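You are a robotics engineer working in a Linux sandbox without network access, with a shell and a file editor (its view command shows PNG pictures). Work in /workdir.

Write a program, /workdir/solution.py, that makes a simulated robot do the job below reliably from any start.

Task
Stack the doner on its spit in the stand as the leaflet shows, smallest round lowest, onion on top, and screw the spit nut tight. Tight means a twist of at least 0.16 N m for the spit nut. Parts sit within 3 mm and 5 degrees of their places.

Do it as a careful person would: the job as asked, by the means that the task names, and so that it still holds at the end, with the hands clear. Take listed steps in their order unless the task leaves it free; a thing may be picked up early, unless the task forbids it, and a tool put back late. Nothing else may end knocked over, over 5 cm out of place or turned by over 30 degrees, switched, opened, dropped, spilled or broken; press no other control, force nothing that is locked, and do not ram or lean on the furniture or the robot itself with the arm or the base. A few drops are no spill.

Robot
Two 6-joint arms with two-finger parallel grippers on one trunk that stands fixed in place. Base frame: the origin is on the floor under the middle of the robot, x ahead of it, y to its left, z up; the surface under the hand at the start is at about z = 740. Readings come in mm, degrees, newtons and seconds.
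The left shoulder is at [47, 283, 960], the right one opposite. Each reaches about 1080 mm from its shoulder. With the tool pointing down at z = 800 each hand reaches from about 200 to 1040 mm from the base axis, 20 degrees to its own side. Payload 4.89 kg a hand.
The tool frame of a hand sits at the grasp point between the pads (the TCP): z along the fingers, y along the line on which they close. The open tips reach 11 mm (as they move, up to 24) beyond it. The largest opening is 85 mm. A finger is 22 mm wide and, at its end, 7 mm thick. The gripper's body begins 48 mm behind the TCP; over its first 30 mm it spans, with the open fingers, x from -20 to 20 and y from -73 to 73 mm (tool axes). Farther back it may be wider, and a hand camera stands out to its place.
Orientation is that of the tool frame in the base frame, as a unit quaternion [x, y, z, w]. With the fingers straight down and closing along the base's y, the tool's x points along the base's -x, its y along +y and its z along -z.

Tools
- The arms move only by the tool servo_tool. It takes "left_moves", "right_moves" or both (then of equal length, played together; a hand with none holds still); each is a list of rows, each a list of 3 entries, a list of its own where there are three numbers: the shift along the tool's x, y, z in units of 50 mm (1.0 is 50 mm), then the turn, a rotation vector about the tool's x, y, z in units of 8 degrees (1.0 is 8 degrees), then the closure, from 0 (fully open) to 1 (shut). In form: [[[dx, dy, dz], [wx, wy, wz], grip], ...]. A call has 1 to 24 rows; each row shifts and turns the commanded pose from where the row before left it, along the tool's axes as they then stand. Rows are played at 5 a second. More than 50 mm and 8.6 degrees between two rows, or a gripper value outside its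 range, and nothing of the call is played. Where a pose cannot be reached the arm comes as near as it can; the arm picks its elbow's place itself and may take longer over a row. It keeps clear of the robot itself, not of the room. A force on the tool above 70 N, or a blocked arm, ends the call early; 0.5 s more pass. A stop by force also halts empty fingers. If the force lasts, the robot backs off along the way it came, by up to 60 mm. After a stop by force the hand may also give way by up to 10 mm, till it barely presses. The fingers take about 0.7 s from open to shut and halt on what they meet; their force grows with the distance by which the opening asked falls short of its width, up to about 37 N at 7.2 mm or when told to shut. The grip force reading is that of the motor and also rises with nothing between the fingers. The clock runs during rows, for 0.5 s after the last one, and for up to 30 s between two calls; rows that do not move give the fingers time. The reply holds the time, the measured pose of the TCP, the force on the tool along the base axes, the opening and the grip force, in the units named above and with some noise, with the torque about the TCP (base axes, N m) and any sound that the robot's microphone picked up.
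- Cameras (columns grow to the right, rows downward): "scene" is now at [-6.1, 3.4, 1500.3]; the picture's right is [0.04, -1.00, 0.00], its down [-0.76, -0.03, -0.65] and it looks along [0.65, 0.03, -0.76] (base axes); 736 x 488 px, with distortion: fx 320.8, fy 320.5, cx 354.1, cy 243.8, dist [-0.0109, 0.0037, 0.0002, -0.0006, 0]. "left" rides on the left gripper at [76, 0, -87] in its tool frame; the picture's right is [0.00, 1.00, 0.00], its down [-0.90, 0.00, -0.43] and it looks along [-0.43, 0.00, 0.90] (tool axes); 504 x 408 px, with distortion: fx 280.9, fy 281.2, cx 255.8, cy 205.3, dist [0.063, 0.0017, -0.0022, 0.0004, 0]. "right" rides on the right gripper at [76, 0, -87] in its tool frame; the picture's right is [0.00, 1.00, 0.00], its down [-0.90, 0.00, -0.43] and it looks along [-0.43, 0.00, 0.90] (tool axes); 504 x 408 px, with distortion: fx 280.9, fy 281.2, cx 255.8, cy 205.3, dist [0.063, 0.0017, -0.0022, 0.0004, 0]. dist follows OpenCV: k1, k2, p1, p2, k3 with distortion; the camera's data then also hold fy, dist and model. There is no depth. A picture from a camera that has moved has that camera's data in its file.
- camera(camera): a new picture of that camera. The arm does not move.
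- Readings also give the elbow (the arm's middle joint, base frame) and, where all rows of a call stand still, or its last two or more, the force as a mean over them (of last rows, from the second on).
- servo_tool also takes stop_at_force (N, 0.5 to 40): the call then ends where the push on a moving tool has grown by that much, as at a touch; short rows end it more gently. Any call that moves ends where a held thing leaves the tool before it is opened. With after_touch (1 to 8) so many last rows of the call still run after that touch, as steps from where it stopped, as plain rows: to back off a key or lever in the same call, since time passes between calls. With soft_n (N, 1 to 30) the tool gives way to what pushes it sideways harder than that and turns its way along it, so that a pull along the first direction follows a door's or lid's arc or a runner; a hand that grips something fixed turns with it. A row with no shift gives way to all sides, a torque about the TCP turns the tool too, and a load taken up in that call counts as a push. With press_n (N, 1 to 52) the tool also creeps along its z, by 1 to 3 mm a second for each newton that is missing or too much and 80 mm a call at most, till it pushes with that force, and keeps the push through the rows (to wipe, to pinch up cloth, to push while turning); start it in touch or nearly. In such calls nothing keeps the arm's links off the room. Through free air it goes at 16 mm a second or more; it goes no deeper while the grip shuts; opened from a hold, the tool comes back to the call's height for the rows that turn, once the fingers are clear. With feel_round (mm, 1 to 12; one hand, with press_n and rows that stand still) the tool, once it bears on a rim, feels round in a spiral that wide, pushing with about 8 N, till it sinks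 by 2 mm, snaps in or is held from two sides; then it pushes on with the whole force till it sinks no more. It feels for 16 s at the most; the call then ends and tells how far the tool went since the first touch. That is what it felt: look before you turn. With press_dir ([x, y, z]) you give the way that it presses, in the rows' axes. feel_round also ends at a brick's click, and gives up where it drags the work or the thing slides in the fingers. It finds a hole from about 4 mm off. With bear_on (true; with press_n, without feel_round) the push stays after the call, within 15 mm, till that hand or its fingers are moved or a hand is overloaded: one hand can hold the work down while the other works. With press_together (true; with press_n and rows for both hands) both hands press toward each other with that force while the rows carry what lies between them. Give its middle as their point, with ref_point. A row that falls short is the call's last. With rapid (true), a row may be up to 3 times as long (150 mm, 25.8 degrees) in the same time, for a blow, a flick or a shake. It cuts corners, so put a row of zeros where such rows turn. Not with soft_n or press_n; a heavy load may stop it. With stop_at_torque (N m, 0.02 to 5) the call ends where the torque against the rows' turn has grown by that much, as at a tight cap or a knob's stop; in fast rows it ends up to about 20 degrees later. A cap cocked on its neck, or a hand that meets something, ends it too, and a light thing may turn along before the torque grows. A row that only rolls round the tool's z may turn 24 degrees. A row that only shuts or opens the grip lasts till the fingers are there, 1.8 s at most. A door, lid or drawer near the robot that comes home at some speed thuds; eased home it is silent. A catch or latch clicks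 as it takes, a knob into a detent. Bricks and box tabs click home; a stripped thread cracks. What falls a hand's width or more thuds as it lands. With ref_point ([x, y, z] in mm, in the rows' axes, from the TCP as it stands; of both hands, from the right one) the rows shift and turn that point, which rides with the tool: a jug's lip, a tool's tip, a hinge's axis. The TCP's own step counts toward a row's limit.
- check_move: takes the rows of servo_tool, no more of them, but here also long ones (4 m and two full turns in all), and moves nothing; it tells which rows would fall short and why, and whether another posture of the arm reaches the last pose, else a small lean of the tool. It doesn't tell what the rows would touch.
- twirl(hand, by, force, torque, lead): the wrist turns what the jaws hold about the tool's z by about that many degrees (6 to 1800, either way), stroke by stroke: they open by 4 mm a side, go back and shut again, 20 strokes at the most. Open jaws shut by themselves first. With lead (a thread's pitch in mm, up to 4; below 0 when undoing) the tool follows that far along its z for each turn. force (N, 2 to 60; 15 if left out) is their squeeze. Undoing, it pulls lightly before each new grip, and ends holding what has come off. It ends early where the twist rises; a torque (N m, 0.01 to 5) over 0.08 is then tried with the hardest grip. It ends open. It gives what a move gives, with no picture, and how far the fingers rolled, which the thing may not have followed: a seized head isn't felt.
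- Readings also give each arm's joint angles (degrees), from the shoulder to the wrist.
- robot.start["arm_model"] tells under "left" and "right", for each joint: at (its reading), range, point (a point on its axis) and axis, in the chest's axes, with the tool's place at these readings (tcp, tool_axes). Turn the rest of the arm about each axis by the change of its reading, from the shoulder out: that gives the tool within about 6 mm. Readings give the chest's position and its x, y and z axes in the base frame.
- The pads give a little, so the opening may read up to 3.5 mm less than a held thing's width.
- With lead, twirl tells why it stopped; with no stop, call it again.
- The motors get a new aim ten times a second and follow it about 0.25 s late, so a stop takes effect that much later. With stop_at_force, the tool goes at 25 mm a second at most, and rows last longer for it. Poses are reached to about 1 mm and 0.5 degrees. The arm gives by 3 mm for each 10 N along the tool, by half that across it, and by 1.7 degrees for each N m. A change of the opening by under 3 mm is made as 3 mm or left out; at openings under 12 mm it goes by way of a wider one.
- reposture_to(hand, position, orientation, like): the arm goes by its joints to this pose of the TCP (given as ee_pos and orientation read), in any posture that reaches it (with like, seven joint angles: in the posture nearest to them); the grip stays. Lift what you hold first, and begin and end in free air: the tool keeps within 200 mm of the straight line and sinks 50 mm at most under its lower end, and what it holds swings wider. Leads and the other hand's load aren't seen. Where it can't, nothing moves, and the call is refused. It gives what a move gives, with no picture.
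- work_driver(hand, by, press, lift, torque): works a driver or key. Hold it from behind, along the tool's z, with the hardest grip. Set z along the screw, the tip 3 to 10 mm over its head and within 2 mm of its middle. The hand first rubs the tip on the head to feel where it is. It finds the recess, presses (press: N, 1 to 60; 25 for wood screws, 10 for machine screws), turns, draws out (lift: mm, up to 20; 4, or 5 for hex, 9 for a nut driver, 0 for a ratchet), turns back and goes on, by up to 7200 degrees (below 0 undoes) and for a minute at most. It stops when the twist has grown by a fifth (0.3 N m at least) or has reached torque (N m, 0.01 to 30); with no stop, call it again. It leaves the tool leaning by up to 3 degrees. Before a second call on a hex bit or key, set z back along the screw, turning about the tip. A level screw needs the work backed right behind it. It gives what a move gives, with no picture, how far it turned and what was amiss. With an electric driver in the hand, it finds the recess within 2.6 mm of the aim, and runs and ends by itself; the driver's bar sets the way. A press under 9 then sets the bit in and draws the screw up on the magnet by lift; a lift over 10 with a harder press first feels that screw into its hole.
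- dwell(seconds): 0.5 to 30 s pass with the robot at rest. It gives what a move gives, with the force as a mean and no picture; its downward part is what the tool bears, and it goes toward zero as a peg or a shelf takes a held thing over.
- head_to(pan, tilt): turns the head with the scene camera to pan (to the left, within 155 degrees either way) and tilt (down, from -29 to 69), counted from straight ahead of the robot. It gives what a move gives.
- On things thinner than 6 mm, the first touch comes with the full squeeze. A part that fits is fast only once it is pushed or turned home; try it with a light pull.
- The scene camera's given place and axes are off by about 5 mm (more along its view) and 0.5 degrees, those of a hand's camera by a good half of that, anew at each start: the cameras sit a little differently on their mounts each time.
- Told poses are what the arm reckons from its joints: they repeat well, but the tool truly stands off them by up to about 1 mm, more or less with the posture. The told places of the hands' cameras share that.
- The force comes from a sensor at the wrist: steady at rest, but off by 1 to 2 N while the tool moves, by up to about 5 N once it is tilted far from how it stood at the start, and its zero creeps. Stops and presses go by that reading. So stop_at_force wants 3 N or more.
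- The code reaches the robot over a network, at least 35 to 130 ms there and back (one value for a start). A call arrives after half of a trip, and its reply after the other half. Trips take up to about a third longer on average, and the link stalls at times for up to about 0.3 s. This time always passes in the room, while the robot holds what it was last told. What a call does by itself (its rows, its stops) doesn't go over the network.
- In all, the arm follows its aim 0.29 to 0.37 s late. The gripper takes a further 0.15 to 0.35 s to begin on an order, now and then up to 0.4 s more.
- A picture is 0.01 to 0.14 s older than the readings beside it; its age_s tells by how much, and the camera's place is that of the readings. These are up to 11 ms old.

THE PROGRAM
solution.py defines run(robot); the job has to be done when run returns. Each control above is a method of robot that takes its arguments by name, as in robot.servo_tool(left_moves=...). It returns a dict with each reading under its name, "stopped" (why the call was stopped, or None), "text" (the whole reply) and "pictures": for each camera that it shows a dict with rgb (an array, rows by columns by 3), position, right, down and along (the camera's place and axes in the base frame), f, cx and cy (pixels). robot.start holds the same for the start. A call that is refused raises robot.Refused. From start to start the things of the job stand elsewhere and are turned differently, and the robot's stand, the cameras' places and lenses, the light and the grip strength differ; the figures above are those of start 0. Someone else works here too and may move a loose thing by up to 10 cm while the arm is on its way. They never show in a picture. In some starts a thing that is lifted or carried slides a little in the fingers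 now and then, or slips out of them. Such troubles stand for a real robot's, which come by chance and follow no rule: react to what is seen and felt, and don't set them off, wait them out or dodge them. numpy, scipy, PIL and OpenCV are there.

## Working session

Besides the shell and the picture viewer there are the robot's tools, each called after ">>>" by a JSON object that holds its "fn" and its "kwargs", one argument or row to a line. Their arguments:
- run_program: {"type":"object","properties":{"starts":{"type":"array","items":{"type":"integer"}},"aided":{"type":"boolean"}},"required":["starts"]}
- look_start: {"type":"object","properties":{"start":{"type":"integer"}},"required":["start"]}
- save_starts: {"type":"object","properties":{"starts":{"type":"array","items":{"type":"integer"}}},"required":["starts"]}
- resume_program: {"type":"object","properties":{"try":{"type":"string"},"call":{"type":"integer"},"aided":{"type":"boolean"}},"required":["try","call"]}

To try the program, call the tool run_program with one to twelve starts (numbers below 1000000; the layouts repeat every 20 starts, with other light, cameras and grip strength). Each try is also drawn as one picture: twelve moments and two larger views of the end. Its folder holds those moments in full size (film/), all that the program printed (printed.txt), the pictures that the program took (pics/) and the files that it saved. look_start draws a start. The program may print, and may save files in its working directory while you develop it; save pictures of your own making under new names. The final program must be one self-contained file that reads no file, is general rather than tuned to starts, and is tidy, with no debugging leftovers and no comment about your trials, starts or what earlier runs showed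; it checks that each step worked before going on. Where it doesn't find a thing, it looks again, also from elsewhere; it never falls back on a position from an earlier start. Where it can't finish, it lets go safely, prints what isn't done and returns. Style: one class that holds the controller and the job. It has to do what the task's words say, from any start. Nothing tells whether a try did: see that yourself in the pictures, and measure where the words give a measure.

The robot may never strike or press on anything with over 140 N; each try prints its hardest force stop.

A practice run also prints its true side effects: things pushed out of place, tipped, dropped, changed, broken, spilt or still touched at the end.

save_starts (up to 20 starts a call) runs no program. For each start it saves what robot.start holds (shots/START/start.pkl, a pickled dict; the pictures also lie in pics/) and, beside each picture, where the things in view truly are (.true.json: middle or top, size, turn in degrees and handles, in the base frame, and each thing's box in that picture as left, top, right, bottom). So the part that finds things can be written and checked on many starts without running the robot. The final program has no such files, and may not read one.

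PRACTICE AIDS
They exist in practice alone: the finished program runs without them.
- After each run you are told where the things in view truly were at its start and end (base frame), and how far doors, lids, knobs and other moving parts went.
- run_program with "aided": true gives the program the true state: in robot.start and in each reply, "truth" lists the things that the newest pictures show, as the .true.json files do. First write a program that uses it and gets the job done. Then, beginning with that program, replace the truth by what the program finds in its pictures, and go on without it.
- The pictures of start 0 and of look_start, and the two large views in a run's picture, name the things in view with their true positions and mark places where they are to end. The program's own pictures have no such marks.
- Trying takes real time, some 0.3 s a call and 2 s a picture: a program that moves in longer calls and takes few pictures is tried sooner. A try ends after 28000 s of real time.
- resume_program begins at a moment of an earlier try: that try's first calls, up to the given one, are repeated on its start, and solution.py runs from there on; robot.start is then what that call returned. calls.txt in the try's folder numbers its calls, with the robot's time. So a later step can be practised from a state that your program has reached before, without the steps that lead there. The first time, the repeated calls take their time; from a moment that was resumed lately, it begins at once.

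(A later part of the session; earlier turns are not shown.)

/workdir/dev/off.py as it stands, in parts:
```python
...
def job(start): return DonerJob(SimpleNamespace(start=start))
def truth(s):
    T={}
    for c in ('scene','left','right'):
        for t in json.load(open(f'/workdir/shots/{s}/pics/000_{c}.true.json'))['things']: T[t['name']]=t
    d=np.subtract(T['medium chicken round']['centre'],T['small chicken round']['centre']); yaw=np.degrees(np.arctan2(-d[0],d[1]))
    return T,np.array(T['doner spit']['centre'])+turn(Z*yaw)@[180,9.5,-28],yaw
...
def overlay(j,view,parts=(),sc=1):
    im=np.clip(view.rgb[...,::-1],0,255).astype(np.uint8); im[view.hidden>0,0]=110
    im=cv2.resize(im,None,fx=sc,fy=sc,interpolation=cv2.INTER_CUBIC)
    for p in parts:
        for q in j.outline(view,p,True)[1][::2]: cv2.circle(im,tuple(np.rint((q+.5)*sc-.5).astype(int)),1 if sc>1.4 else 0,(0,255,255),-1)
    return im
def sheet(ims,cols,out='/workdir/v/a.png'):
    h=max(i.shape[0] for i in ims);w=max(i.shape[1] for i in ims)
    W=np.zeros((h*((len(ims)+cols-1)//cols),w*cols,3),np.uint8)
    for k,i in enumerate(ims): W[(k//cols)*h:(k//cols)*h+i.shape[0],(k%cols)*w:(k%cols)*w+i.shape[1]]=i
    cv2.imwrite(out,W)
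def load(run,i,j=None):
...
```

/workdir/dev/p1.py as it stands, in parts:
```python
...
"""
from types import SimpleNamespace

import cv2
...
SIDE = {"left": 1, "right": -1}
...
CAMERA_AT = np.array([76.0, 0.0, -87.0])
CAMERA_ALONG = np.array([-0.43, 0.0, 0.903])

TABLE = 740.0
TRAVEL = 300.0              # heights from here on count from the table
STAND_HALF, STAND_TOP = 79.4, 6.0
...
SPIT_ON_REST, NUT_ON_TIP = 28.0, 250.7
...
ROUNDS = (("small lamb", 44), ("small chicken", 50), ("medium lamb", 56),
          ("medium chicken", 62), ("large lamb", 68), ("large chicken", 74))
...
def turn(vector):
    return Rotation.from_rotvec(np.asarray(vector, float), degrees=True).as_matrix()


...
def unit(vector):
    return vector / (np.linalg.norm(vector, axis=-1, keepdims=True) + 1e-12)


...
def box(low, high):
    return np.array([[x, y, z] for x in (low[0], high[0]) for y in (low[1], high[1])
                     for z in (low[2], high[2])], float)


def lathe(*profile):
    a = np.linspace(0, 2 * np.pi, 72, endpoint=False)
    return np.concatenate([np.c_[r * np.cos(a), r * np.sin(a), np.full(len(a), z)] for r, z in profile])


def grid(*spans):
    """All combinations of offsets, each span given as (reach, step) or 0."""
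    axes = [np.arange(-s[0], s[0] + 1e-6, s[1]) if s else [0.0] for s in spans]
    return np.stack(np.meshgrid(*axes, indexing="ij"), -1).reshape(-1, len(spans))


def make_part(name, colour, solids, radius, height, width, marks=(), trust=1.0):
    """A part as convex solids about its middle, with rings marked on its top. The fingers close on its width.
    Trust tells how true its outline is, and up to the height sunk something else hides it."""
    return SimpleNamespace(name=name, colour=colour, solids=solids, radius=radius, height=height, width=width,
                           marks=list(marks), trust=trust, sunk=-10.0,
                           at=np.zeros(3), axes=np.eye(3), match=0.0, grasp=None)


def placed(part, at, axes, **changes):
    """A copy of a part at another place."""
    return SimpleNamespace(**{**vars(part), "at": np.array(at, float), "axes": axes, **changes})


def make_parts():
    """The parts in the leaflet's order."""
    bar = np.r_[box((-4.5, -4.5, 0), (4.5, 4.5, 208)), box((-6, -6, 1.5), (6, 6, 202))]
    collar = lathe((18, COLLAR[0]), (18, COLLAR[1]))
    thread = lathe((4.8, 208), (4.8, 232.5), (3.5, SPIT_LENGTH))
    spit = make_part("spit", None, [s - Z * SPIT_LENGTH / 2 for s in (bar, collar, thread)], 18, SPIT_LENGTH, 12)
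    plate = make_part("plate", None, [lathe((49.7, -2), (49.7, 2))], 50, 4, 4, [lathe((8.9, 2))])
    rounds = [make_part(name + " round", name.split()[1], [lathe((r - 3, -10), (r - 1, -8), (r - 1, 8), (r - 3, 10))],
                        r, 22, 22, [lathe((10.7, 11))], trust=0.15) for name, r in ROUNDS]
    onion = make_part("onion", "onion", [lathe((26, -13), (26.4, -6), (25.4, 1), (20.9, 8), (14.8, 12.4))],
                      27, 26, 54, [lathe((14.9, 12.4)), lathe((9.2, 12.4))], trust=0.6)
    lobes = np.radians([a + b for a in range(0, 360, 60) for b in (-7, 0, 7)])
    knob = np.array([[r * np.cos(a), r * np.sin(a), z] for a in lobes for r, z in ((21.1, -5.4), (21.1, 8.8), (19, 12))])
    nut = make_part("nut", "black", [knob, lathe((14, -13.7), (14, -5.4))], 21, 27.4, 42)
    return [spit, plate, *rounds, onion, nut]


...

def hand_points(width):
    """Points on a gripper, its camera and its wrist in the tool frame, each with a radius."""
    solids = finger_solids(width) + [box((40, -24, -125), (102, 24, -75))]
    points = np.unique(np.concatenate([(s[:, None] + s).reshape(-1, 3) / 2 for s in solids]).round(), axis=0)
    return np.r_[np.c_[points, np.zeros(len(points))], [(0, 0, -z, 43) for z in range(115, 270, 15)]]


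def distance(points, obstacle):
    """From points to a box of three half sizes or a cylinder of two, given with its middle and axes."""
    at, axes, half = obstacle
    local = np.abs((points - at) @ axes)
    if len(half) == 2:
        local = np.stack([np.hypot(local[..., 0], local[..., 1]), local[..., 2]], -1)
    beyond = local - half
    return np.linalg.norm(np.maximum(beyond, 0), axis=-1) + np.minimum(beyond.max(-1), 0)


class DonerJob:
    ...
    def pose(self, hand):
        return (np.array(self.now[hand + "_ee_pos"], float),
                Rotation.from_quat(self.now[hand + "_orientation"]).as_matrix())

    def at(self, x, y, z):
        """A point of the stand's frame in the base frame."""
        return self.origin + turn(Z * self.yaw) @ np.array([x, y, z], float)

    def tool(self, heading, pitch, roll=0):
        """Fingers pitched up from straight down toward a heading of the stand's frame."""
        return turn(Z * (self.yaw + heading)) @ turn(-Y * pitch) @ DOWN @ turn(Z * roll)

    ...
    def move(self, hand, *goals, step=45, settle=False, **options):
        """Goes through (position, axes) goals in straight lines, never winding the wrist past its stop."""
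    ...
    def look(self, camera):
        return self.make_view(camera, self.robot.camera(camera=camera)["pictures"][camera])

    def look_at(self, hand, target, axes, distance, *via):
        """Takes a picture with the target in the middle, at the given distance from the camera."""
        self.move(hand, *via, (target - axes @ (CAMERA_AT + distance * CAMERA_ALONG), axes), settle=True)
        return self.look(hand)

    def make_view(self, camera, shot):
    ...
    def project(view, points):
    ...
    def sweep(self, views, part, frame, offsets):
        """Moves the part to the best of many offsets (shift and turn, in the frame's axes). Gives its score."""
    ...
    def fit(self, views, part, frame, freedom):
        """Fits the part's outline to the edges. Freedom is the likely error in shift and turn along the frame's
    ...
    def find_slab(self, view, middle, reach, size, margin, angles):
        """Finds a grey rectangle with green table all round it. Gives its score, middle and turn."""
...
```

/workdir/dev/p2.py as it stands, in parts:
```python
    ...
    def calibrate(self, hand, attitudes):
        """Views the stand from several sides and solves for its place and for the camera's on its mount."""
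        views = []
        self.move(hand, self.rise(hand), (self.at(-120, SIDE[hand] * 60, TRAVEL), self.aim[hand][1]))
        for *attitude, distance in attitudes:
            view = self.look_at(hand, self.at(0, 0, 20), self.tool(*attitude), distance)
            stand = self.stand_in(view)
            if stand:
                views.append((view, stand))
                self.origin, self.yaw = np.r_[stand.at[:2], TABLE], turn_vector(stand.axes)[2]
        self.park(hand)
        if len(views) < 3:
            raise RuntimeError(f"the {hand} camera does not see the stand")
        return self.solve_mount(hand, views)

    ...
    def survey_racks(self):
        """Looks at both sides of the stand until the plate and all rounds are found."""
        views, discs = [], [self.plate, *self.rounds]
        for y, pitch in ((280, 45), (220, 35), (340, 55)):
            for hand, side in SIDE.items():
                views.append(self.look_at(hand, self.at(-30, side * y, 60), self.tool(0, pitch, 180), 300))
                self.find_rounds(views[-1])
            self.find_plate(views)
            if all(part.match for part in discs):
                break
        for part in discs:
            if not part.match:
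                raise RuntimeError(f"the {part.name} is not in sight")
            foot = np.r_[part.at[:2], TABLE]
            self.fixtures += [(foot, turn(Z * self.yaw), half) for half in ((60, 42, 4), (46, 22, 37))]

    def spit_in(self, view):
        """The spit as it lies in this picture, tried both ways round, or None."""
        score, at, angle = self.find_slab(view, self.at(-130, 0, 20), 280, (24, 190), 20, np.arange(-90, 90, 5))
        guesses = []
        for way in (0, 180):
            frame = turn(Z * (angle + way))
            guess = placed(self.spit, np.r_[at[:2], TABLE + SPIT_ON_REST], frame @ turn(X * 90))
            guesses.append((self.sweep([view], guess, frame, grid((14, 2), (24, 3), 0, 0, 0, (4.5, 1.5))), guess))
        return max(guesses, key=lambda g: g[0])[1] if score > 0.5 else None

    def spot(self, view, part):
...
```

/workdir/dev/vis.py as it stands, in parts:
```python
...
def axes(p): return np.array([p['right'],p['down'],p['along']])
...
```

```bash
cd /workdir; python3 - <<'E'
import json,pickle,glob
for s in (0,3,5,8,9,19):
    T={}
    for c in ('scene','left','right'):
        for t in json.load(open(f'shots/{s}/pics/000_{c}.true.json'))['things']: T[t['name']]=t
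    print(s,{k[:9]:v.get('size') for k,v in T.items() if 'round' in k})
for s in (5,8,9,11,19,1):
    fs=sorted(glob.glob(f'runs/012_start{s}/v*.pkl'))
    print('start',s)
    last=None
    for f in fs:
        d=pickle.load(open(f,'rb'))
        o=d['origin']
        row={k.replace(' round',''):v['centre'][2] for k,v in d['truth'].items() if ('round' in k or k in('onion','plate') or 'plate' in k) and abs(v['centre'][0]-o[0])<8 and abs(v['centre'][1]-o[1])<8 and v['centre'][2]<960}
        r=sorted(row.values())
        if r!=last and r: print(f[-8:],r); last=r
E
grep -av "^ *$" runs/012_start9/printed.txt | cut -c1-200 | awk '/===== small lamb/{f=1} f' | head -30
```

```text
0 {'small lam': [88.0, 88.0, 22.0], 'small chi': [100.0, 100.0, 22.0], 'medium la': [112.0, 112.0, 22.0], 'medium ch': [124.0, 124.0, 22.0], 'large lam': [136.0, 136.0, 22.0], 'large chi': [148.0, 148.0, 22.0]}
3 {'small lam': [88.0, 88.0, 22.0], 'small chi': [100.0, 100.0, 22.0], 'medium la': [112.0, 112.0, 22.0], 'medium ch': [124.0, 124.0, 22.0], 'large lam': [136.0, 136.0, 22.0], 'large chi': [148.0, 148.0, 22.0]}
5 {'small lam': [88.0, 88.0, 22.0], 'small chi': [100.0, 100.0, 22.0], 'medium la': [112.0, 112.0, 22.0], 'medium ch': [124.0, 124.0, 22.0], 'large lam': [136.0, 136.0, 22.0], 'large chi': [148.0, 148.0, 22.0]}
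8 {'small lam': [88.0, 88.0, 22.0], 'small chi': [100.0, 100.0, 22.0], 'medium la': [112.0, 112.0, 22.0], 'medium ch': [124.0, 124.0, 22.0], 'large lam': [136.0, 136.0, 22.0], 'large chi': [148.0, 148.0, 22.0]}
9 {'small lam': [88.0, 88.0, 22.0], 'small chi': [100.0, 100.0, 22.0], 'medium la': [112.0, 112.0, 22.0], 'medium ch': [124.0, 124.0, 22.0], 'large lam': [136.0, 136.0, 22.0], 'large chi': [148.0, 148.0, 22.0]}
19 {'small lam': [88.0, 88.0, 22.0], 'small chi': [100.0, 100.0, 22.0], 'medium la': [112.0, 112.0, 22.0], 'medium ch': [124.0, 124.0, 22.0], 'large lam': [136.0, 136.0, 22.0], 'large chi': [148.0, 148.0, 22.0]}
start 5
v029.pkl [806.0]
v034.pkl [806.0, 818.0]
v039.pkl [806.0, 818.0, 840.0]
v044.pkl [806.0, 818.0, 840.0, 862.0]
v049.pkl [806.0, 818.0, 840.0, 862.0, 884.0]
v054.pkl [806.0, 818.0, 840.0, 862.0, 884.0, 906.0]
v059.pkl [806.0, 818.0, 840.0, 862.0, 884.0, 906.0, 928.0]
start 8
v029.pkl [806.0]
v034.pkl [806.0, 819.0]
v039.pkl [806.0, 819.0, 841.0]
v044.pkl [806.0, 819.0, 841.0, 863.0]
v049.pkl [806.0, 819.0, 841.0, 863.0, 885.0]
v054.pkl [806.0, 819.0, 840.0, 862.0, 884.0, 906.0]
v059.pkl [806.0, 819.0, 840.0, 862.0, 884.0, 906.0, 928.0]
start 9
v029.pkl [806.0]
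v034.pkl [806.0, 818.0]
v039.pkl [806.0, 818.0, 838.0]
v044.pkl [806.0, 818.0, 838.0, 860.0]
v049.pkl [806.0, 818.0, 838.0, 860.0, 882.0]
v054.pkl [806.0, 818.0, 838.0, 860.0, 882.0, 904.0]
start 11
v029.pkl [806.0]
v034.pkl [806.0, 819.0]
v039.pkl [806.0, 819.0, 841.0]
v044.pkl [806.0, 819.0, 841.0, 863.0]
v049.pkl [806.0, 819.0, 841.0, 863.0, 885.0]
v054.pkl [806.0, 819.0, 841.0, 863.0, 885.0, 907.0]
v059.pkl [806.0, 819.0, 841.0, 863.0, 885.0, 907.0, 929.0]
start 19
v029.pkl [806.0]
v038.pkl [806.0, 818.0]
v043.pkl [806.0, 818.0, 840.0]
v048.pkl [806.0, 818.0, 840.0, 862.0]
v054.pkl [806.0, 818.0, 840.0, 862.0, 884.0]
v059.pkl [806.0, 818.0, 840.0, 862.0, 884.0, 906.0]
v064.pkl [806.0, 818.0, 840.0, 862.0, 884.0, 906.0, 928.0]
start 1
v029.pkl [806.0]
v034.pkl [806.0, 819.0]
v039.pkl [806.0, 819.0, 841.0]
v044.pkl [806.0, 819.0, 841.0, 863.0]
v051.pkl [806.0, 819.0, 841.0, 863.0, 885.0]
[ 143.0   156] ===== small lamb round [698.08 390.55 789.  ] 0.99
[ 148.4   161]  fit pick_disc small lamb round [31] 0.93 [698.13 390.44 789.  ] by [ 0.06 -0.11  0.  ] axis [ 0.08 -1.    0.  ] err [-0.87 -0.56  0.  ] tilt 90
[ 152.3   164]    left take [658.3, 387.2, 800.0] F [2.3, 0.4, -3.2] T [-0.02, -0.31, -0.03] w 30.8 0.0 
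[ 157.0   171]    left shift [657.7, 387.4, 834.8] F [2.7, 0.8, -4.9] T [0.0, -0.29, -0.11] w 18.0 36.5 
[ 159.5   174]    left install_disc [657.7, 387.5, 1040.1] F [2.9, 0.0, -4.6] T [0.02, -0.23, 0.03] w 18.0 37.1 
[ 163.8   181]    left install_disc [718.4, 106.1, 1032.4] F [1.9, 1.2, -5.5] T [-0.3, -0.43, -0.28] w 18.0 36.7 
[ 164.9   182]    left lower [718.3, 106.1, 1014.1] F [2.0, 1.2, -5.7] T [-0.33, -0.45, -0.27] w 18.0 37.2 
[ 164.9   184]  fit measure_grasp small lamb round [32, 33] 0.71 [ 755.95   84.02 1013.72] by [-0.8   0.35 -0.35] axis [-0. -0.  1.] err [-0.05 -0.98 -0.28] tilt 180
[ 164.9   184]  grasp small lamb round [-0.12 -0.   41.52] -> [-0.02  0.35 43.65] turn [ 46.92   0.12 173.76]
[ 166.2   185]    left lower [716.1, 106.9, 999.3] F [1.9, 1.6, -4.8] T [-0.26, -0.35, -0.3] w 18.0 37.1 
[ 173.8   196]    left shift [716.5, 107.8, 829.3] F [0.8, 1.6, -0.4] T [-0.3, -0.45, -0.22] w 18.0 37.0 
[ 179.3   204]  fit sits_on_stack small lamb round [34, 35] 0.93 [752.52  85.07 816.5 ] by [-1.39 -0.21 -2.5 ] axis [ 0.01 -0.    1.  ] err [-0.48 -0.93 -1.5 ] tilt 180
[ 181.2   207] ===== small chicken round [ 750.11 -241.03  795.  ] 0.99
[ 189.1   215]  fit pick_disc small chicken round [36] 0.99 [ 750.12 -240.79  795.  ] by [ 0.07 -0.51  0.  ] axis [ 0.08 -1.    0.  ] err [ 0.12 -1.79  0.  ] tilt 90
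[ 193.0   218]    right take [703.5, -243.7, 807.3] F [-0.7, 0.1, 0.0] T [-0.02, -0.03, -0.05] w 31.6 0.0 
[ 196.9   225]    right shift [703.8, -244.2, 842.4] F [-0.7, -0.1, -1.5] T [0.0, 0.08, -0.03] w 20.4 36.9 
[ 199.3   228]    right install_disc [703.0, -244.4, 1039.3] F [-0.8, 0.3, -1.3] T [-0.02, 0.1, -0.08] w 20.4 37.0 
[ 203.6   235]    right install_disc [716.9, 54.0, 1031.1] F [-1.1, 0.5, -3.1] T [0.03, -0.12, -0.17] w 20.4 36.7 
[ 204.7   236]    right lower [716.6, 54.2, 1014.2] F [-1.5, -0.2, -2.8] T [0.03, -0.09, -0.13] w 20.4 36.5 
[ 204.7   238]  fit measure_grasp small chicken round [37, 38] 0.90 [ 753.29   86.   1014.06] by [-0.25  0.65 -0.26] axis [-0.  0.  1.] err [0.29 0.   0.06] tilt 0
[ 204.7   238]  grasp small chicken round [ 0.28  0.   48.32] -> [ 0.95 -0.26 48.54] turn [-0.08  0.19 -0.04]
[ 206.0   239]    right lower [716.6, 53.1, 998.4] F [-1.3, 0.2, -3.0] T [0.03, -0.11, -0.14] w 20.4 37.1 
[ 212.7   249]    right shift [717.3, 52.8, 850.3] F [-1.9, -0.6, 0.1] T [-0.01, -0.06, -0.12] w 20.4 36.9 
[ 218.1   263]  fit sits_on_stack small chicken round [39, 40] 0.94 [752.81  85.07 838.41] by [-1.09 -0.21 -2.59] axis [-0.  0.  1.] err [-0.19  0.07  0.41] tilt 0
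[ 220.0   265] ===== medium lamb round [ 739.8  -116.89  801.  ] 0.99
[ 225.5   269]  fit pick_disc medium lamb round [41] 1.00 [ 739.72 -116.24  801.  ] by [-0.08  0.65  0.  ] axis [ 0.08 -1.   -0.  ] err [-0.28 -0.24  0.  ] tilt 90
[ 229.4   272]    right take [694.2, -119.5, 822.4] F [-0.7, -0.1, 0.3] T [-0.01, 0.01, 0.0] w 31.9 0.1 
[ 233.2   277]    right shift [693.9, -119.6, 856.7] F [-0.4, -0.2, -2.0] T [0.0, 0.11, -0.02] w 20.4 36.8 
[ 235.5   280]    right install_disc [694.2, -120.1, 1039.8] F [-0.6, -0.1, -2.3] T [0.0, 0.04, -0.03] w 20.4 36.6 
[ 239.8   287]    right install_disc [715.3, 53.2, 1032.6] F [-2.4, -0.1, -3.7] T [0.03, -0.12, -0.23] w 20.4 37.0 
```

```bash
cd /workdir; for f in runs/01[0-2]_start*/printed.txt; do echo -n "$f: "; grep -a "=====\|install_disc\|set_on_top" $f | awk '/=====/{n=$0; sub(/.*===== /,"",n); sub(/ \[.*/,"",n); p=1; next} p{match($0,/ w [0-9.]+ [0-9.]+/); printf "%s:%s | ", substr(n,1,9), substr($0,RSTART+3,RLENGTH-3); p=0}'; echo; done; ls runs/012_start9 | grep -v "^v[0-9]\|^f[0-9]"; cat runs/012_start9/*.txt | tail -5 | cut -c1-300
```

```text
runs/010_start3/printed.txt: plate:4.1 22.5 | 
runs/011_start19/printed.txt: 
runs/011_start3/printed.txt: plate:4.1 21.9 | small lam:20.4 24.0 | small chi:20.4 25.2 | medium la:20.4 24.9 | medium ch:20.4 24.5 | large lam:20.4 25.1 | large chi:20.4 24.4 | onion:51.6 12.4 | nut:42.0 24.6 | 
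runs/011_start8/printed.txt: plate:4.0 24.7 | small lam:20.4 27.8 | 
runs/012_start0/printed.txt: plate:4.0 34.2 | 
runs/012_start1/printed.txt: plate:4.0 25.0 | small lam:20.3 28.1 | small chi:20.3 27.6 | medium la:20.3 27.8 | medium ch:20.3 27.8 | large lam:20.3 27.9 | 
runs/012_start10/printed.txt: 
runs/012_start11/printed.txt: plate:4.0 25.1 | small lam:20.3 28.3 | small chi:20.3 27.9 | medium la:20.3 28.2 | medium ch:20.3 27.6 | large lam:20.3 27.9 | large chi:20.3 27.8 | onion:51.1 11.1 | nut:41.9 27.4 | 
runs/012_start14/printed.txt: 
runs/012_start17/printed.txt: 
runs/012_start19/printed.txt: plate:4.0 36.8 | small lam:20.0 39.4 | small chi:20.4 39.9 | medium la:20.4 39.6 | medium ch:0.0 32.5 | medium ch:20.4 39.1 | large lam:20.4 39.5 | large chi:20.4 39.8 | onion:50.8 11.9 | nut:40.8 38.0 | 
runs/012_start5/printed.txt: plate:4.0 29.6 | small lam:19.1 32.6 | small chi:20.5 33.1 | medium la:20.5 32.6 | medium ch:20.5 32.9 | large lam:20.5 32.8 | large chi:20.5 32.7 | onion:51.8 9.7 | nut:41.8 32.9 | 
runs/012_start8/printed.txt: plate:4.0 25.2 | small lam:20.4 27.9 | small chi:20.4 27.8 | medium la:20.8 27.8 | medium ch:20.8 27.7 | large lam:20.4 27.8 | large chi:20.8 27.7 | 
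runs/012_start9/printed.txt: plate:4.0 33.5 | small lam:18.0 37.1 | small chi:20.4 37.0 | medium la:20.4 36.6 | medium ch:20.4 36.8 | large lam:20.4 36.7 | 
calls.txt
film
film.png
pics
printed.txt
solution.py
[ 323.6   446]  fit sits_on_stack large lamb round [54, 55] 0.94 [753.29  85.33 903.81] by [-0.61  0.05 -3.19] axis [-0.01  0.    1.  ] err [ 0.29 -0.67 -0.19] tilt 180
stopping: the large lamb round does not sit in its place
not done: large lamb round, large chicken round, onion, nut
[ 331.4   452] end
                                                                                                                                                                                                                                                                                                            
```

```bash
cd /workdir; python3 -c "
import cv2,glob,numpy as np
a=[cv2.imread('/workdir/runs/012_start9/'+f) for f in ('v032.png','v033.png','v034.png','v035.png','v054.png','v055.png')]
cv2.imwrite('/workdir/v/a.png',np.vstack([np.hstack(a[:3]),np.hstack(a[3:])]))
"
```

```text
(no output)
```

View /workdir/v/a.png

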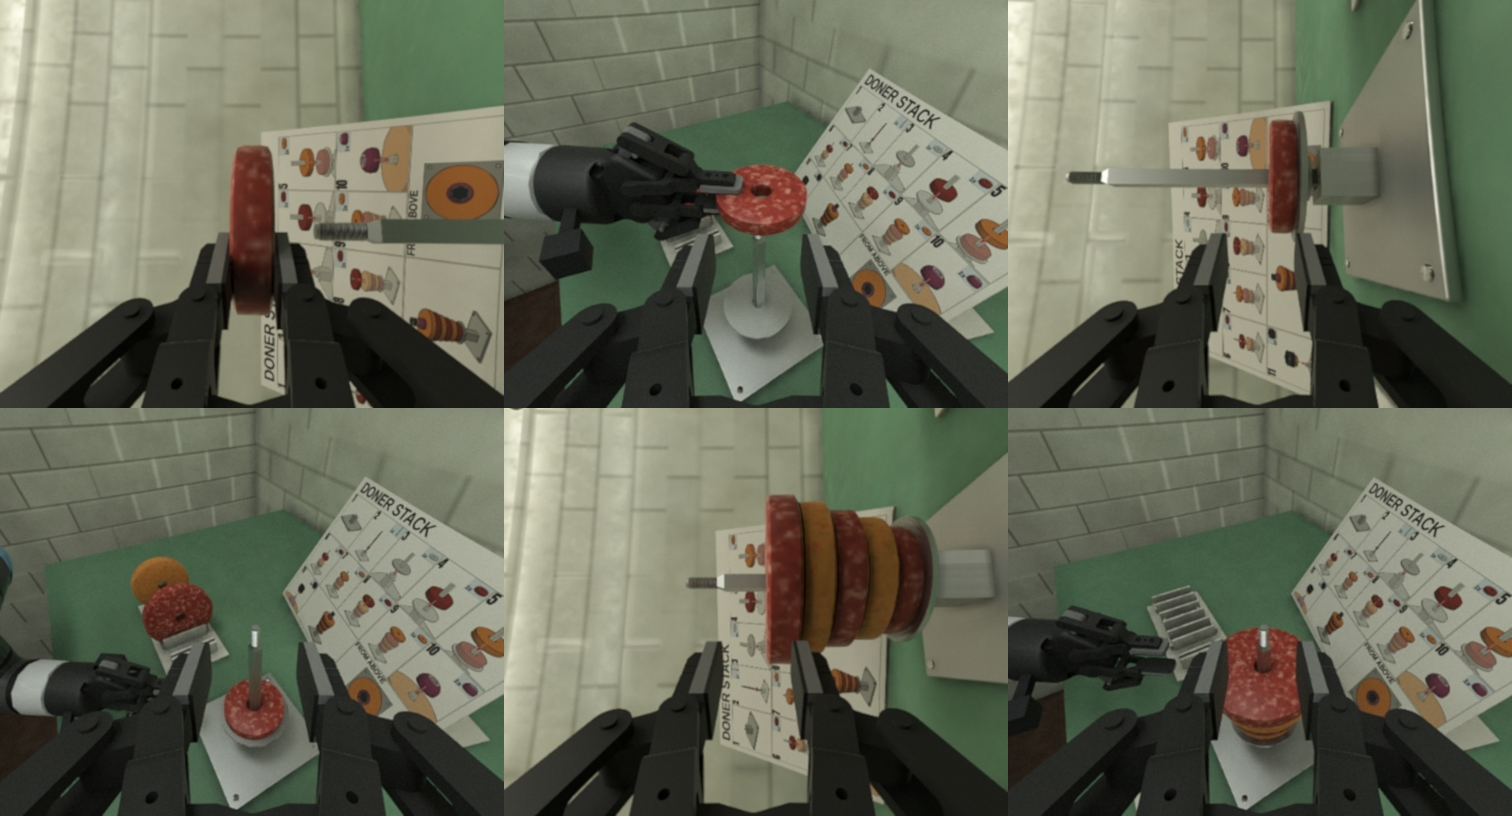

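```bash
cd /workdir/dev; cp p1.py p1.bak12; cp p2.py p2.bak12; cp p3.py p3.bak12
python3 - <<'E'
s=open('p1.py').read()
s=s.replace('''CAMERA_ALONG = np.array([-0.43, 0.0, 0.903])
''','''CAMERA_ALONG = np.array([-0.43, 0.0, 0.903])
SHOULDER = np.array([60.0, 420.0, 960.0])
UPPER_ARM, FOREARM, WRIST_ASIDE, WRIST_LINK, WRIST_BEHIND = 425.0, 392.0, 134.0, 100.0, 242.0
''')
s=s.replace('''def distance(points, obstacle):''','''def arm_at(hand, flipped, at, axes):
    """The degrees that the arm's joints have left at a pose of the tool, and balls that cover wrist and forearm."""
    side = SIDE[hand]
    shoulder = SHOULDER * (1, side, 1)
    wrist = at - WRIST_BEHIND * axes[:, 2] - shoulder
    bearing = np.arctan2(wrist[1], wrist[0]) + side * np.arcsin(min(1, WRIST_ASIDE / np.hypot(*wrist[:2])))
    ahead, across = np.array([np.cos(bearing), np.sin(bearing), 0]), np.array([-np.sin(bearing), np.cos(bearing), 0])
    link = unit(np.cross(axes[:, 2], across)) * (-1 if flipped else 1)
    joint = wrist - WRIST_LINK * link
    out, up = joint @ ahead, joint[2]
    elbow = np.arccos(np.clip((out ** 2 + up ** 2 - UPPER_ARM ** 2 - FOREARM ** 2) / (2 * UPPER_ARM * FOREARM), -1, 1))
    lift = np.arctan2(out, up) - np.arctan2(FOREARM * np.sin(elbow), UPPER_ARM + FOREARM * np.cos(elbow))
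    bend = (np.degrees(lift + elbow - np.arctan2(link @ ahead, link[2])) + 166.5) % 360 - 76.5
    swivel, roll = np.degrees(np.arccos(np.clip([abs(axes[:, 2] @ across), -link @ axes[:, 0]], -1, 1)))
    slack = min(np.degrees(elbow) / 2 - 1, 160 - np.degrees(elbow), bend + 66, 273 - bend, swivel - 10, 175 - roll)
    end = joint + side * WRIST_ASIDE * across
    forearm = unit(UPPER_ARM * (np.sin(lift) * ahead + np.cos(lift) * Z) - end)
    balls = [wrist + 20 * link, wrist - 40 * link, joint - 20 * side * across, (joint + end) / 2,
             *(end + np.outer(np.arange(0, FOREARM, 65), forearm))]
    return slack, np.c_[balls + shoulder, np.full(len(balls), 50.0)]


def distance(points, obstacle):''')
open('p1.py','w').write(s)
E
cat > t9.py <<'E'
from off import *
for f in sorted(glob.glob('/workdir/runs/012_start*/v0*.pkl'))[::23]:
    n=pickle.load(open(f,'rb'))['now']; j=job(n)
    for h in SIDE:
        q=np.array(n[h+'_joint angles']); s,b=arm_at(h,q[5]<0,*j.pose(h))
        t=min(q[3]/2-1,160-q[3],q[4]+66,273-q[4],90-abs(abs(q[5])-90)-10,175-abs(q[6]))
        print(h,q,round(s,1),round(t,1),b[-1,:3]-n[h+'_elbow'])
E
python3 t9.py | head -24
```

```text
left [  5.4  21.4   0.   81.  102.5  90.    5.4] 39.5 39.5 [ 2.56  7.26 -0.82]
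right [-3.9 10.2  0.  85.3 95.6 89.9 -3.9] 41.7 41.6 [ 1.15 -7.44  0.1 ]
left [  2.3  11.7   0.  103.6 -19.6 -88.7  -1.6] 46.3 46.4 [ 2.07  6.42 -0.49]
right [-23.9 -15.9   0.  119.2 -23.1 -73.9 -11.5] 40.8 40.8 [-1.29 -6.49 -0.58]
left [  27.    33.3    0.    76.9  -35.1 -110.6  106.8] 30.9 30.9 [ 4.6   5.06 -0.59]
right [ -9.2   8.3   0.   93.2 101.6  90.1 -15.7] 45.6 45.6 [ 1.07 -7.19  0.06]
left [ 15.6  25.7   0.  101.4  37.1 -77.4 -90. ] 49.7 49.7 [ 3.32  5.98 -1.48]
right [ -3.9  32.3   0.   69.1 -33.  -26.2 -40.9] 16.3 16.2 [ 1.12 -7.34  0.31]
left [ 15.8  27.4   0.  121.   57.9 -77.3 -89.9] 39.0 39.0 [ 3.26  6.58 -1.39]
right [ -3.8  31.9   0.   69.7 -32.2 -26.6 -40.6] 16.5 16.6 [ 1.23 -6.97 -0.5 ]
left [-47.8 -24.5   0.  126.  -33.4 -54.2 -30.5] 32.5 32.6 [-4.21  5.76 -0.48]
right [ 32.   40.7   0.   84.3 133.7  94.9 130. ] 41.2 41.2 [ 5.   -5.71 -0.45]
left [  4.1  31.1   0.  140.1  80.8 -61.2 -90.2] 20.0 19.9 [ 0.77  6.88 -2.09]
right [  3.2  11.8   0.   96.4 -13.9 -35.4 -26.6] 25.4 25.4 [ 2.35 -7.1  -0.54]
left [-15.5   8.7   0.  103.  -26.7 -24.  -45.8] 14.1 14.0 [-0.29  7.67 -0.62]
right [ 25.2  17.6   0.  112.1  39.7 -78.2 -90.1] 47.9 47.9 [ 4.5  -5.79 -1.24]
left [  29.6   46.     0.    55.2  -44.2 -111.4  108. ] 21.8 21.8 [ 5.69  4.88 -0.25]
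right [-13.2  19.9   0.   78.6  98.6  89.9 -18.8] 38.3 38.3 [ 1.05 -7.71 -0.78]
left [-10.2  24.2   0.  105.9  -5.9 -25.5 -43. ] 15.5 15.5 [-0.27  7.11 -1.63]
right [ 41.6  41.    0.  108.1 201.4 126.4  24.8] 43.7 43.6 [ 5.14 -4.55 -1.68]
left [-10.2  14.5   0.   95.  -26.7 -25.7 -43.3] 15.7 15.7 [ 0.71  7.04 -0.21]
right [  24.9   20.7    0.   123.6   26.7 -113.7   11.7] 36.3 36.4 [ 3.4  -6.59 -1.9 ]
left [-10.4  14.6   0.   95.2 -26.6 -25.2 -43.5] 15.2 15.2 [ 0.5   7.77 -0.45]
right [ 26.8  35.3   0.   60.4  96.   90.1 -91.9] 29.2 29.2 [ 5.04 -5.07 -0.53]
```

```bash
cd /workdir/dev; cat > t10.py <<'E'
from off import *
ims=[]
def wire(j,v,im,at,axes,half,sc=2):
    P=box(-np.array(half),half)@axes.T+at; q=(j.project(v,P)+.5)*sc-.5
    for a in range(8):
        for b in (1,2,4):
            if not a&b: cv2.line(im,tuple(np.rint(q[a]).astype(int)),tuple(np.rint(q[a|b]).astype(int)),(0,255,255),1)
if __name__=='__main__':
  for run,i,crop in (('012_start9',19,None),('012_start9',55,None)):
    j,v=load(run,i); im=overlay(j,v,sc=2); F=turn(Z*j.yaw)
    if i==19:
        c=np.r_[v.truth['doner spit']['centre'][:2],TABLE]; print((c-j.origin)@F)
        wire(j,v,im,c+2*Z,F,(20,100,2))
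        for s in (-1,1): wire(j,v,im,c+F@(0,s*78,19),F,(14,6,19))
    else:
        for y in (183,245,307,369):
            wire(j,v,im,j.at(-30,y,2),F,(60,42,2)); wire(j,v,im,j.at(-30,y,18.5),F,(46,22,18.5))
        im=im[100:500,0:500]; im=cv2.resize(im,None,fx=1.5,fy=1.5)
    ims.append(im[:700])
  sheet(ims,2)
E
python3 t10.py
```

```text
[-180.11   -7.86    0.  ]
```

View /workdir/v/a.png

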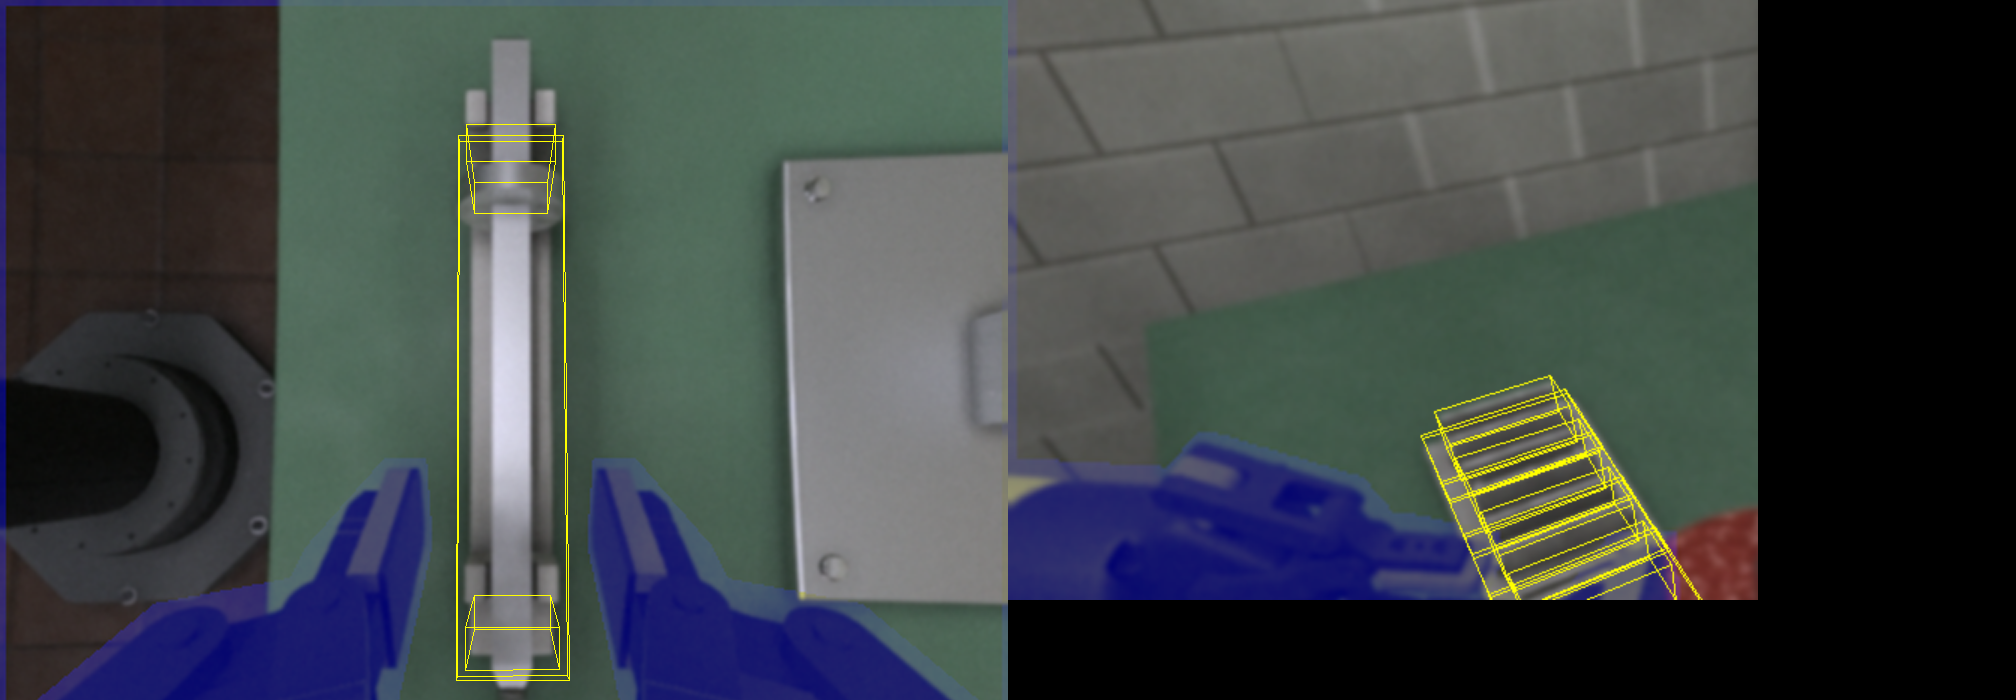

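```bash
cd /workdir/dev; python3 - <<'E'
s=open('p1.py').read()
s=s.replace('''from types import SimpleNamespace
''','''from functools import lru_cache
from types import SimpleNamespace
''')
s=s.replace('''def make_part(name, colour, solids, radius, height, width, marks=(), trust=1.0):
    """A part as convex solids about its middle, with rings marked on its top. The fingers close on its width.
    Trust tells how true its outline is, and up to the height sunk something else hides it."""
    return SimpleNamespace(name=name, colour=colour, solids=solids, radius=radius, height=height, width=width,
                           marks=list(marks), trust=trust, sunk=-10.0,
''','''def make_part(name, colour, solids, radius, height, width, marks=(), trust=1.0, squeeze=0.0):
    """A part as convex solids about its middle, with rings marked on its top. The fingers meet it at its width and
    close as far as squeeze. Trust tells how true its outline is, and up to the height sunk something hides it."""
    return SimpleNamespace(name=name, colour=colour, solids=solids, radius=radius, height=height, width=width,
                           marks=list(marks), trust=trust, squeeze=squeeze, sunk=-10.0,
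''')
s=s.replace('''r, 22, 22, [lathe((10.7, 11))], trust=0.15) for name, r in ROUNDS]''','''r, 22, 22, [lathe((10.7, 11))], 0.15, 16.5 - (r - 44) / 10) for name, r in ROUNDS]''')
s=s.replace('''lathe((9.2, 12.4))], trust=0.6)''','''lathe((9.2, 12.4))], 0.6, 48)''')
s=s.replace('''def hand_points(width):''','''@lru_cache
def hand_points(width):''')
s=s.replace('''[(0, 0, -z, 43) for z in range(115, 270, 15)]]''','''[(0, 0, -z, 43) for z in range(115, 240, 15)]]''')
s=s.replace('''    def look_at(self, hand, target, axes, distance, *via):
        """Takes a picture with the target in the middle, at the given distance from the camera."""
        self.move(hand, *via, (target - axes @ (CAMERA_AT + distance * CAMERA_ALONG), axes), settle=True)
        return self.look(hand)
''','''    def viewpoint(self, hand, target, heading, pitch, roll, distance):
        """The pose that has the target in the middle of the picture, drawn toward the shoulder if out of reach."""
        for k in range(12):
            axes = self.tool(heading - 4 * k * SIDE[hand], pitch + 3 * k, roll)
            at = target - axes @ (CAMERA_AT + (distance + 12 * k) * CAMERA_ALONG)
            if arm_at(hand, self.flipped[hand], at, axes)[0] > 8:
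                break
        return at, axes

    def look_at(self, hand, target, *attitude):
        self.move(hand, self.viewpoint(hand, target, *attitude), settle=True)
        return self.look(hand)
''')
open('p1.py','w').write(s)

s=open('p2.py').read()
s=s.replace('''        for *attitude, distance in attitudes:
            view = self.look_at(hand, self.at(0, 0, 20), self.tool(*attitude), distance)
''','''        for attitude in attitudes:
            view = self.look_at(hand, self.at(0, 0, 20), *attitude)
''')
s=s.replace('''self.at(-30, side * y, 60), self.tool(0, pitch, 180), 300))''','''self.at(-30, side * y, 60), 0, pitch, 180, 300))''')
s=s.replace('''            guesses.append((self.sweep([view], guess, frame, grid((14, 2), (24, 3), 0, 0, 0, (4.5, 1.5))), guess))
''','''            self.sweep([view], guess, frame, grid((14, 2), (24, 3), 0, 0, 0, (4.5, 1.5)))
            guesses.append((self.fit([view], guess, guess.axes, (3, 1, 3, 0, 2, 0)), guess))
''')
open('p2.py','w').write(s)
E
cat > t11.py <<'E'
from off import *
for s in (0,1,5,8,9,11,19):
    j,v=load(f'012_start{s}',18); j,v2=load(f'012_start{s}',19,j)
    score, at, angle = j.find_slab(v, j.at(-130, 0, 20), 280, (24, 190), 20, np.arange(-90, 90, 5))
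    out=[]
    for way in (0, 180):
        frame = turn(Z * (angle + way))
        guess = placed(j.spit, np.r_[at[:2], TABLE + SPIT_ON_REST], frame @ turn(X * 90))
        a=j.sweep([v], guess, frame, grid((14, 2), (24, 3), 0, 0, 0, (4.5, 1.5)))
        b=j.fit([v], guess, guess.axes, (3, 1, 3, 0, 2, 0))
        c=j.fit([v,v2], guess, guess.axes, (3, 3, 3, 1, 2, 0))
        out.append((round(a,2),round(b,2),round(c,2),guess.axes[1,2].round(),guess.at-v.truth['doner spit']['centre']))
    print(s,round(score,2),*out)
E
python3 t11.py
```

```text
0 0.94 (np.float64(0.74), np.float64(0.67), np.float64(0.86), np.float64(-1.0), array([ 0.1 ,  0.01, -0.7 ])) (np.float64(0.75), np.float64(0.49), np.float64(0.62), np.float64(1.0), array([ 0.04, -1.04, -1.37]))
1 0.93 (np.float64(0.78), np.float64(0.75), np.float64(0.9), np.float64(-1.0), array([ 0.47, -0.16, -0.98])) (np.float64(0.72), np.float64(0.52), np.float64(0.64), np.float64(1.0), array([-0.24,  2.11,  0.77]))
5 0.92 (np.float64(0.78), np.float64(0.89), np.float64(0.93), np.float64(-1.0), array([-0.14,  0.17, -0.87])) (np.float64(0.68), np.float64(0.7), np.float64(0.68), np.float64(1.0), array([-0.22,  3.04, -0.64]))
8 0.92 (np.float64(0.76), np.float64(0.8), np.float64(0.87), np.float64(-1.0), array([-0.62,  0.73, -1.36])) (np.float64(0.72), np.float64(0.64), np.float64(0.68), np.float64(1.0), array([-0.89,  4.14,  0.05]))
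9 0.94 (np.float64(0.79), np.float64(0.87), np.float64(0.92), np.float64(-1.0), array([ 0.09, -0.82, -0.93])) (np.float64(0.73), np.float64(0.49), np.float64(0.69), np.float64(1.0), array([-0.02,  1.54, -2.15]))
11 0.93 (np.float64(0.79), np.float64(0.83), np.float64(0.89), np.float64(-1.0), array([-0.54,  0.15, -0.83])) (np.float64(0.72), np.float64(0.67), np.float64(0.69), np.float64(1.0), array([-0.87,  3.4 ,  1.33]))
19 0.93 (np.float64(0.84), np.float64(0.9), np.float64(0.91), np.float64(-1.0), array([ 0.09,  0.52, -0.73])) (np.float64(0.8), np.float64(0.69), np.float64(0.71), np.float64(1.0), array([-0.21,  4.32,  2.64]))
```

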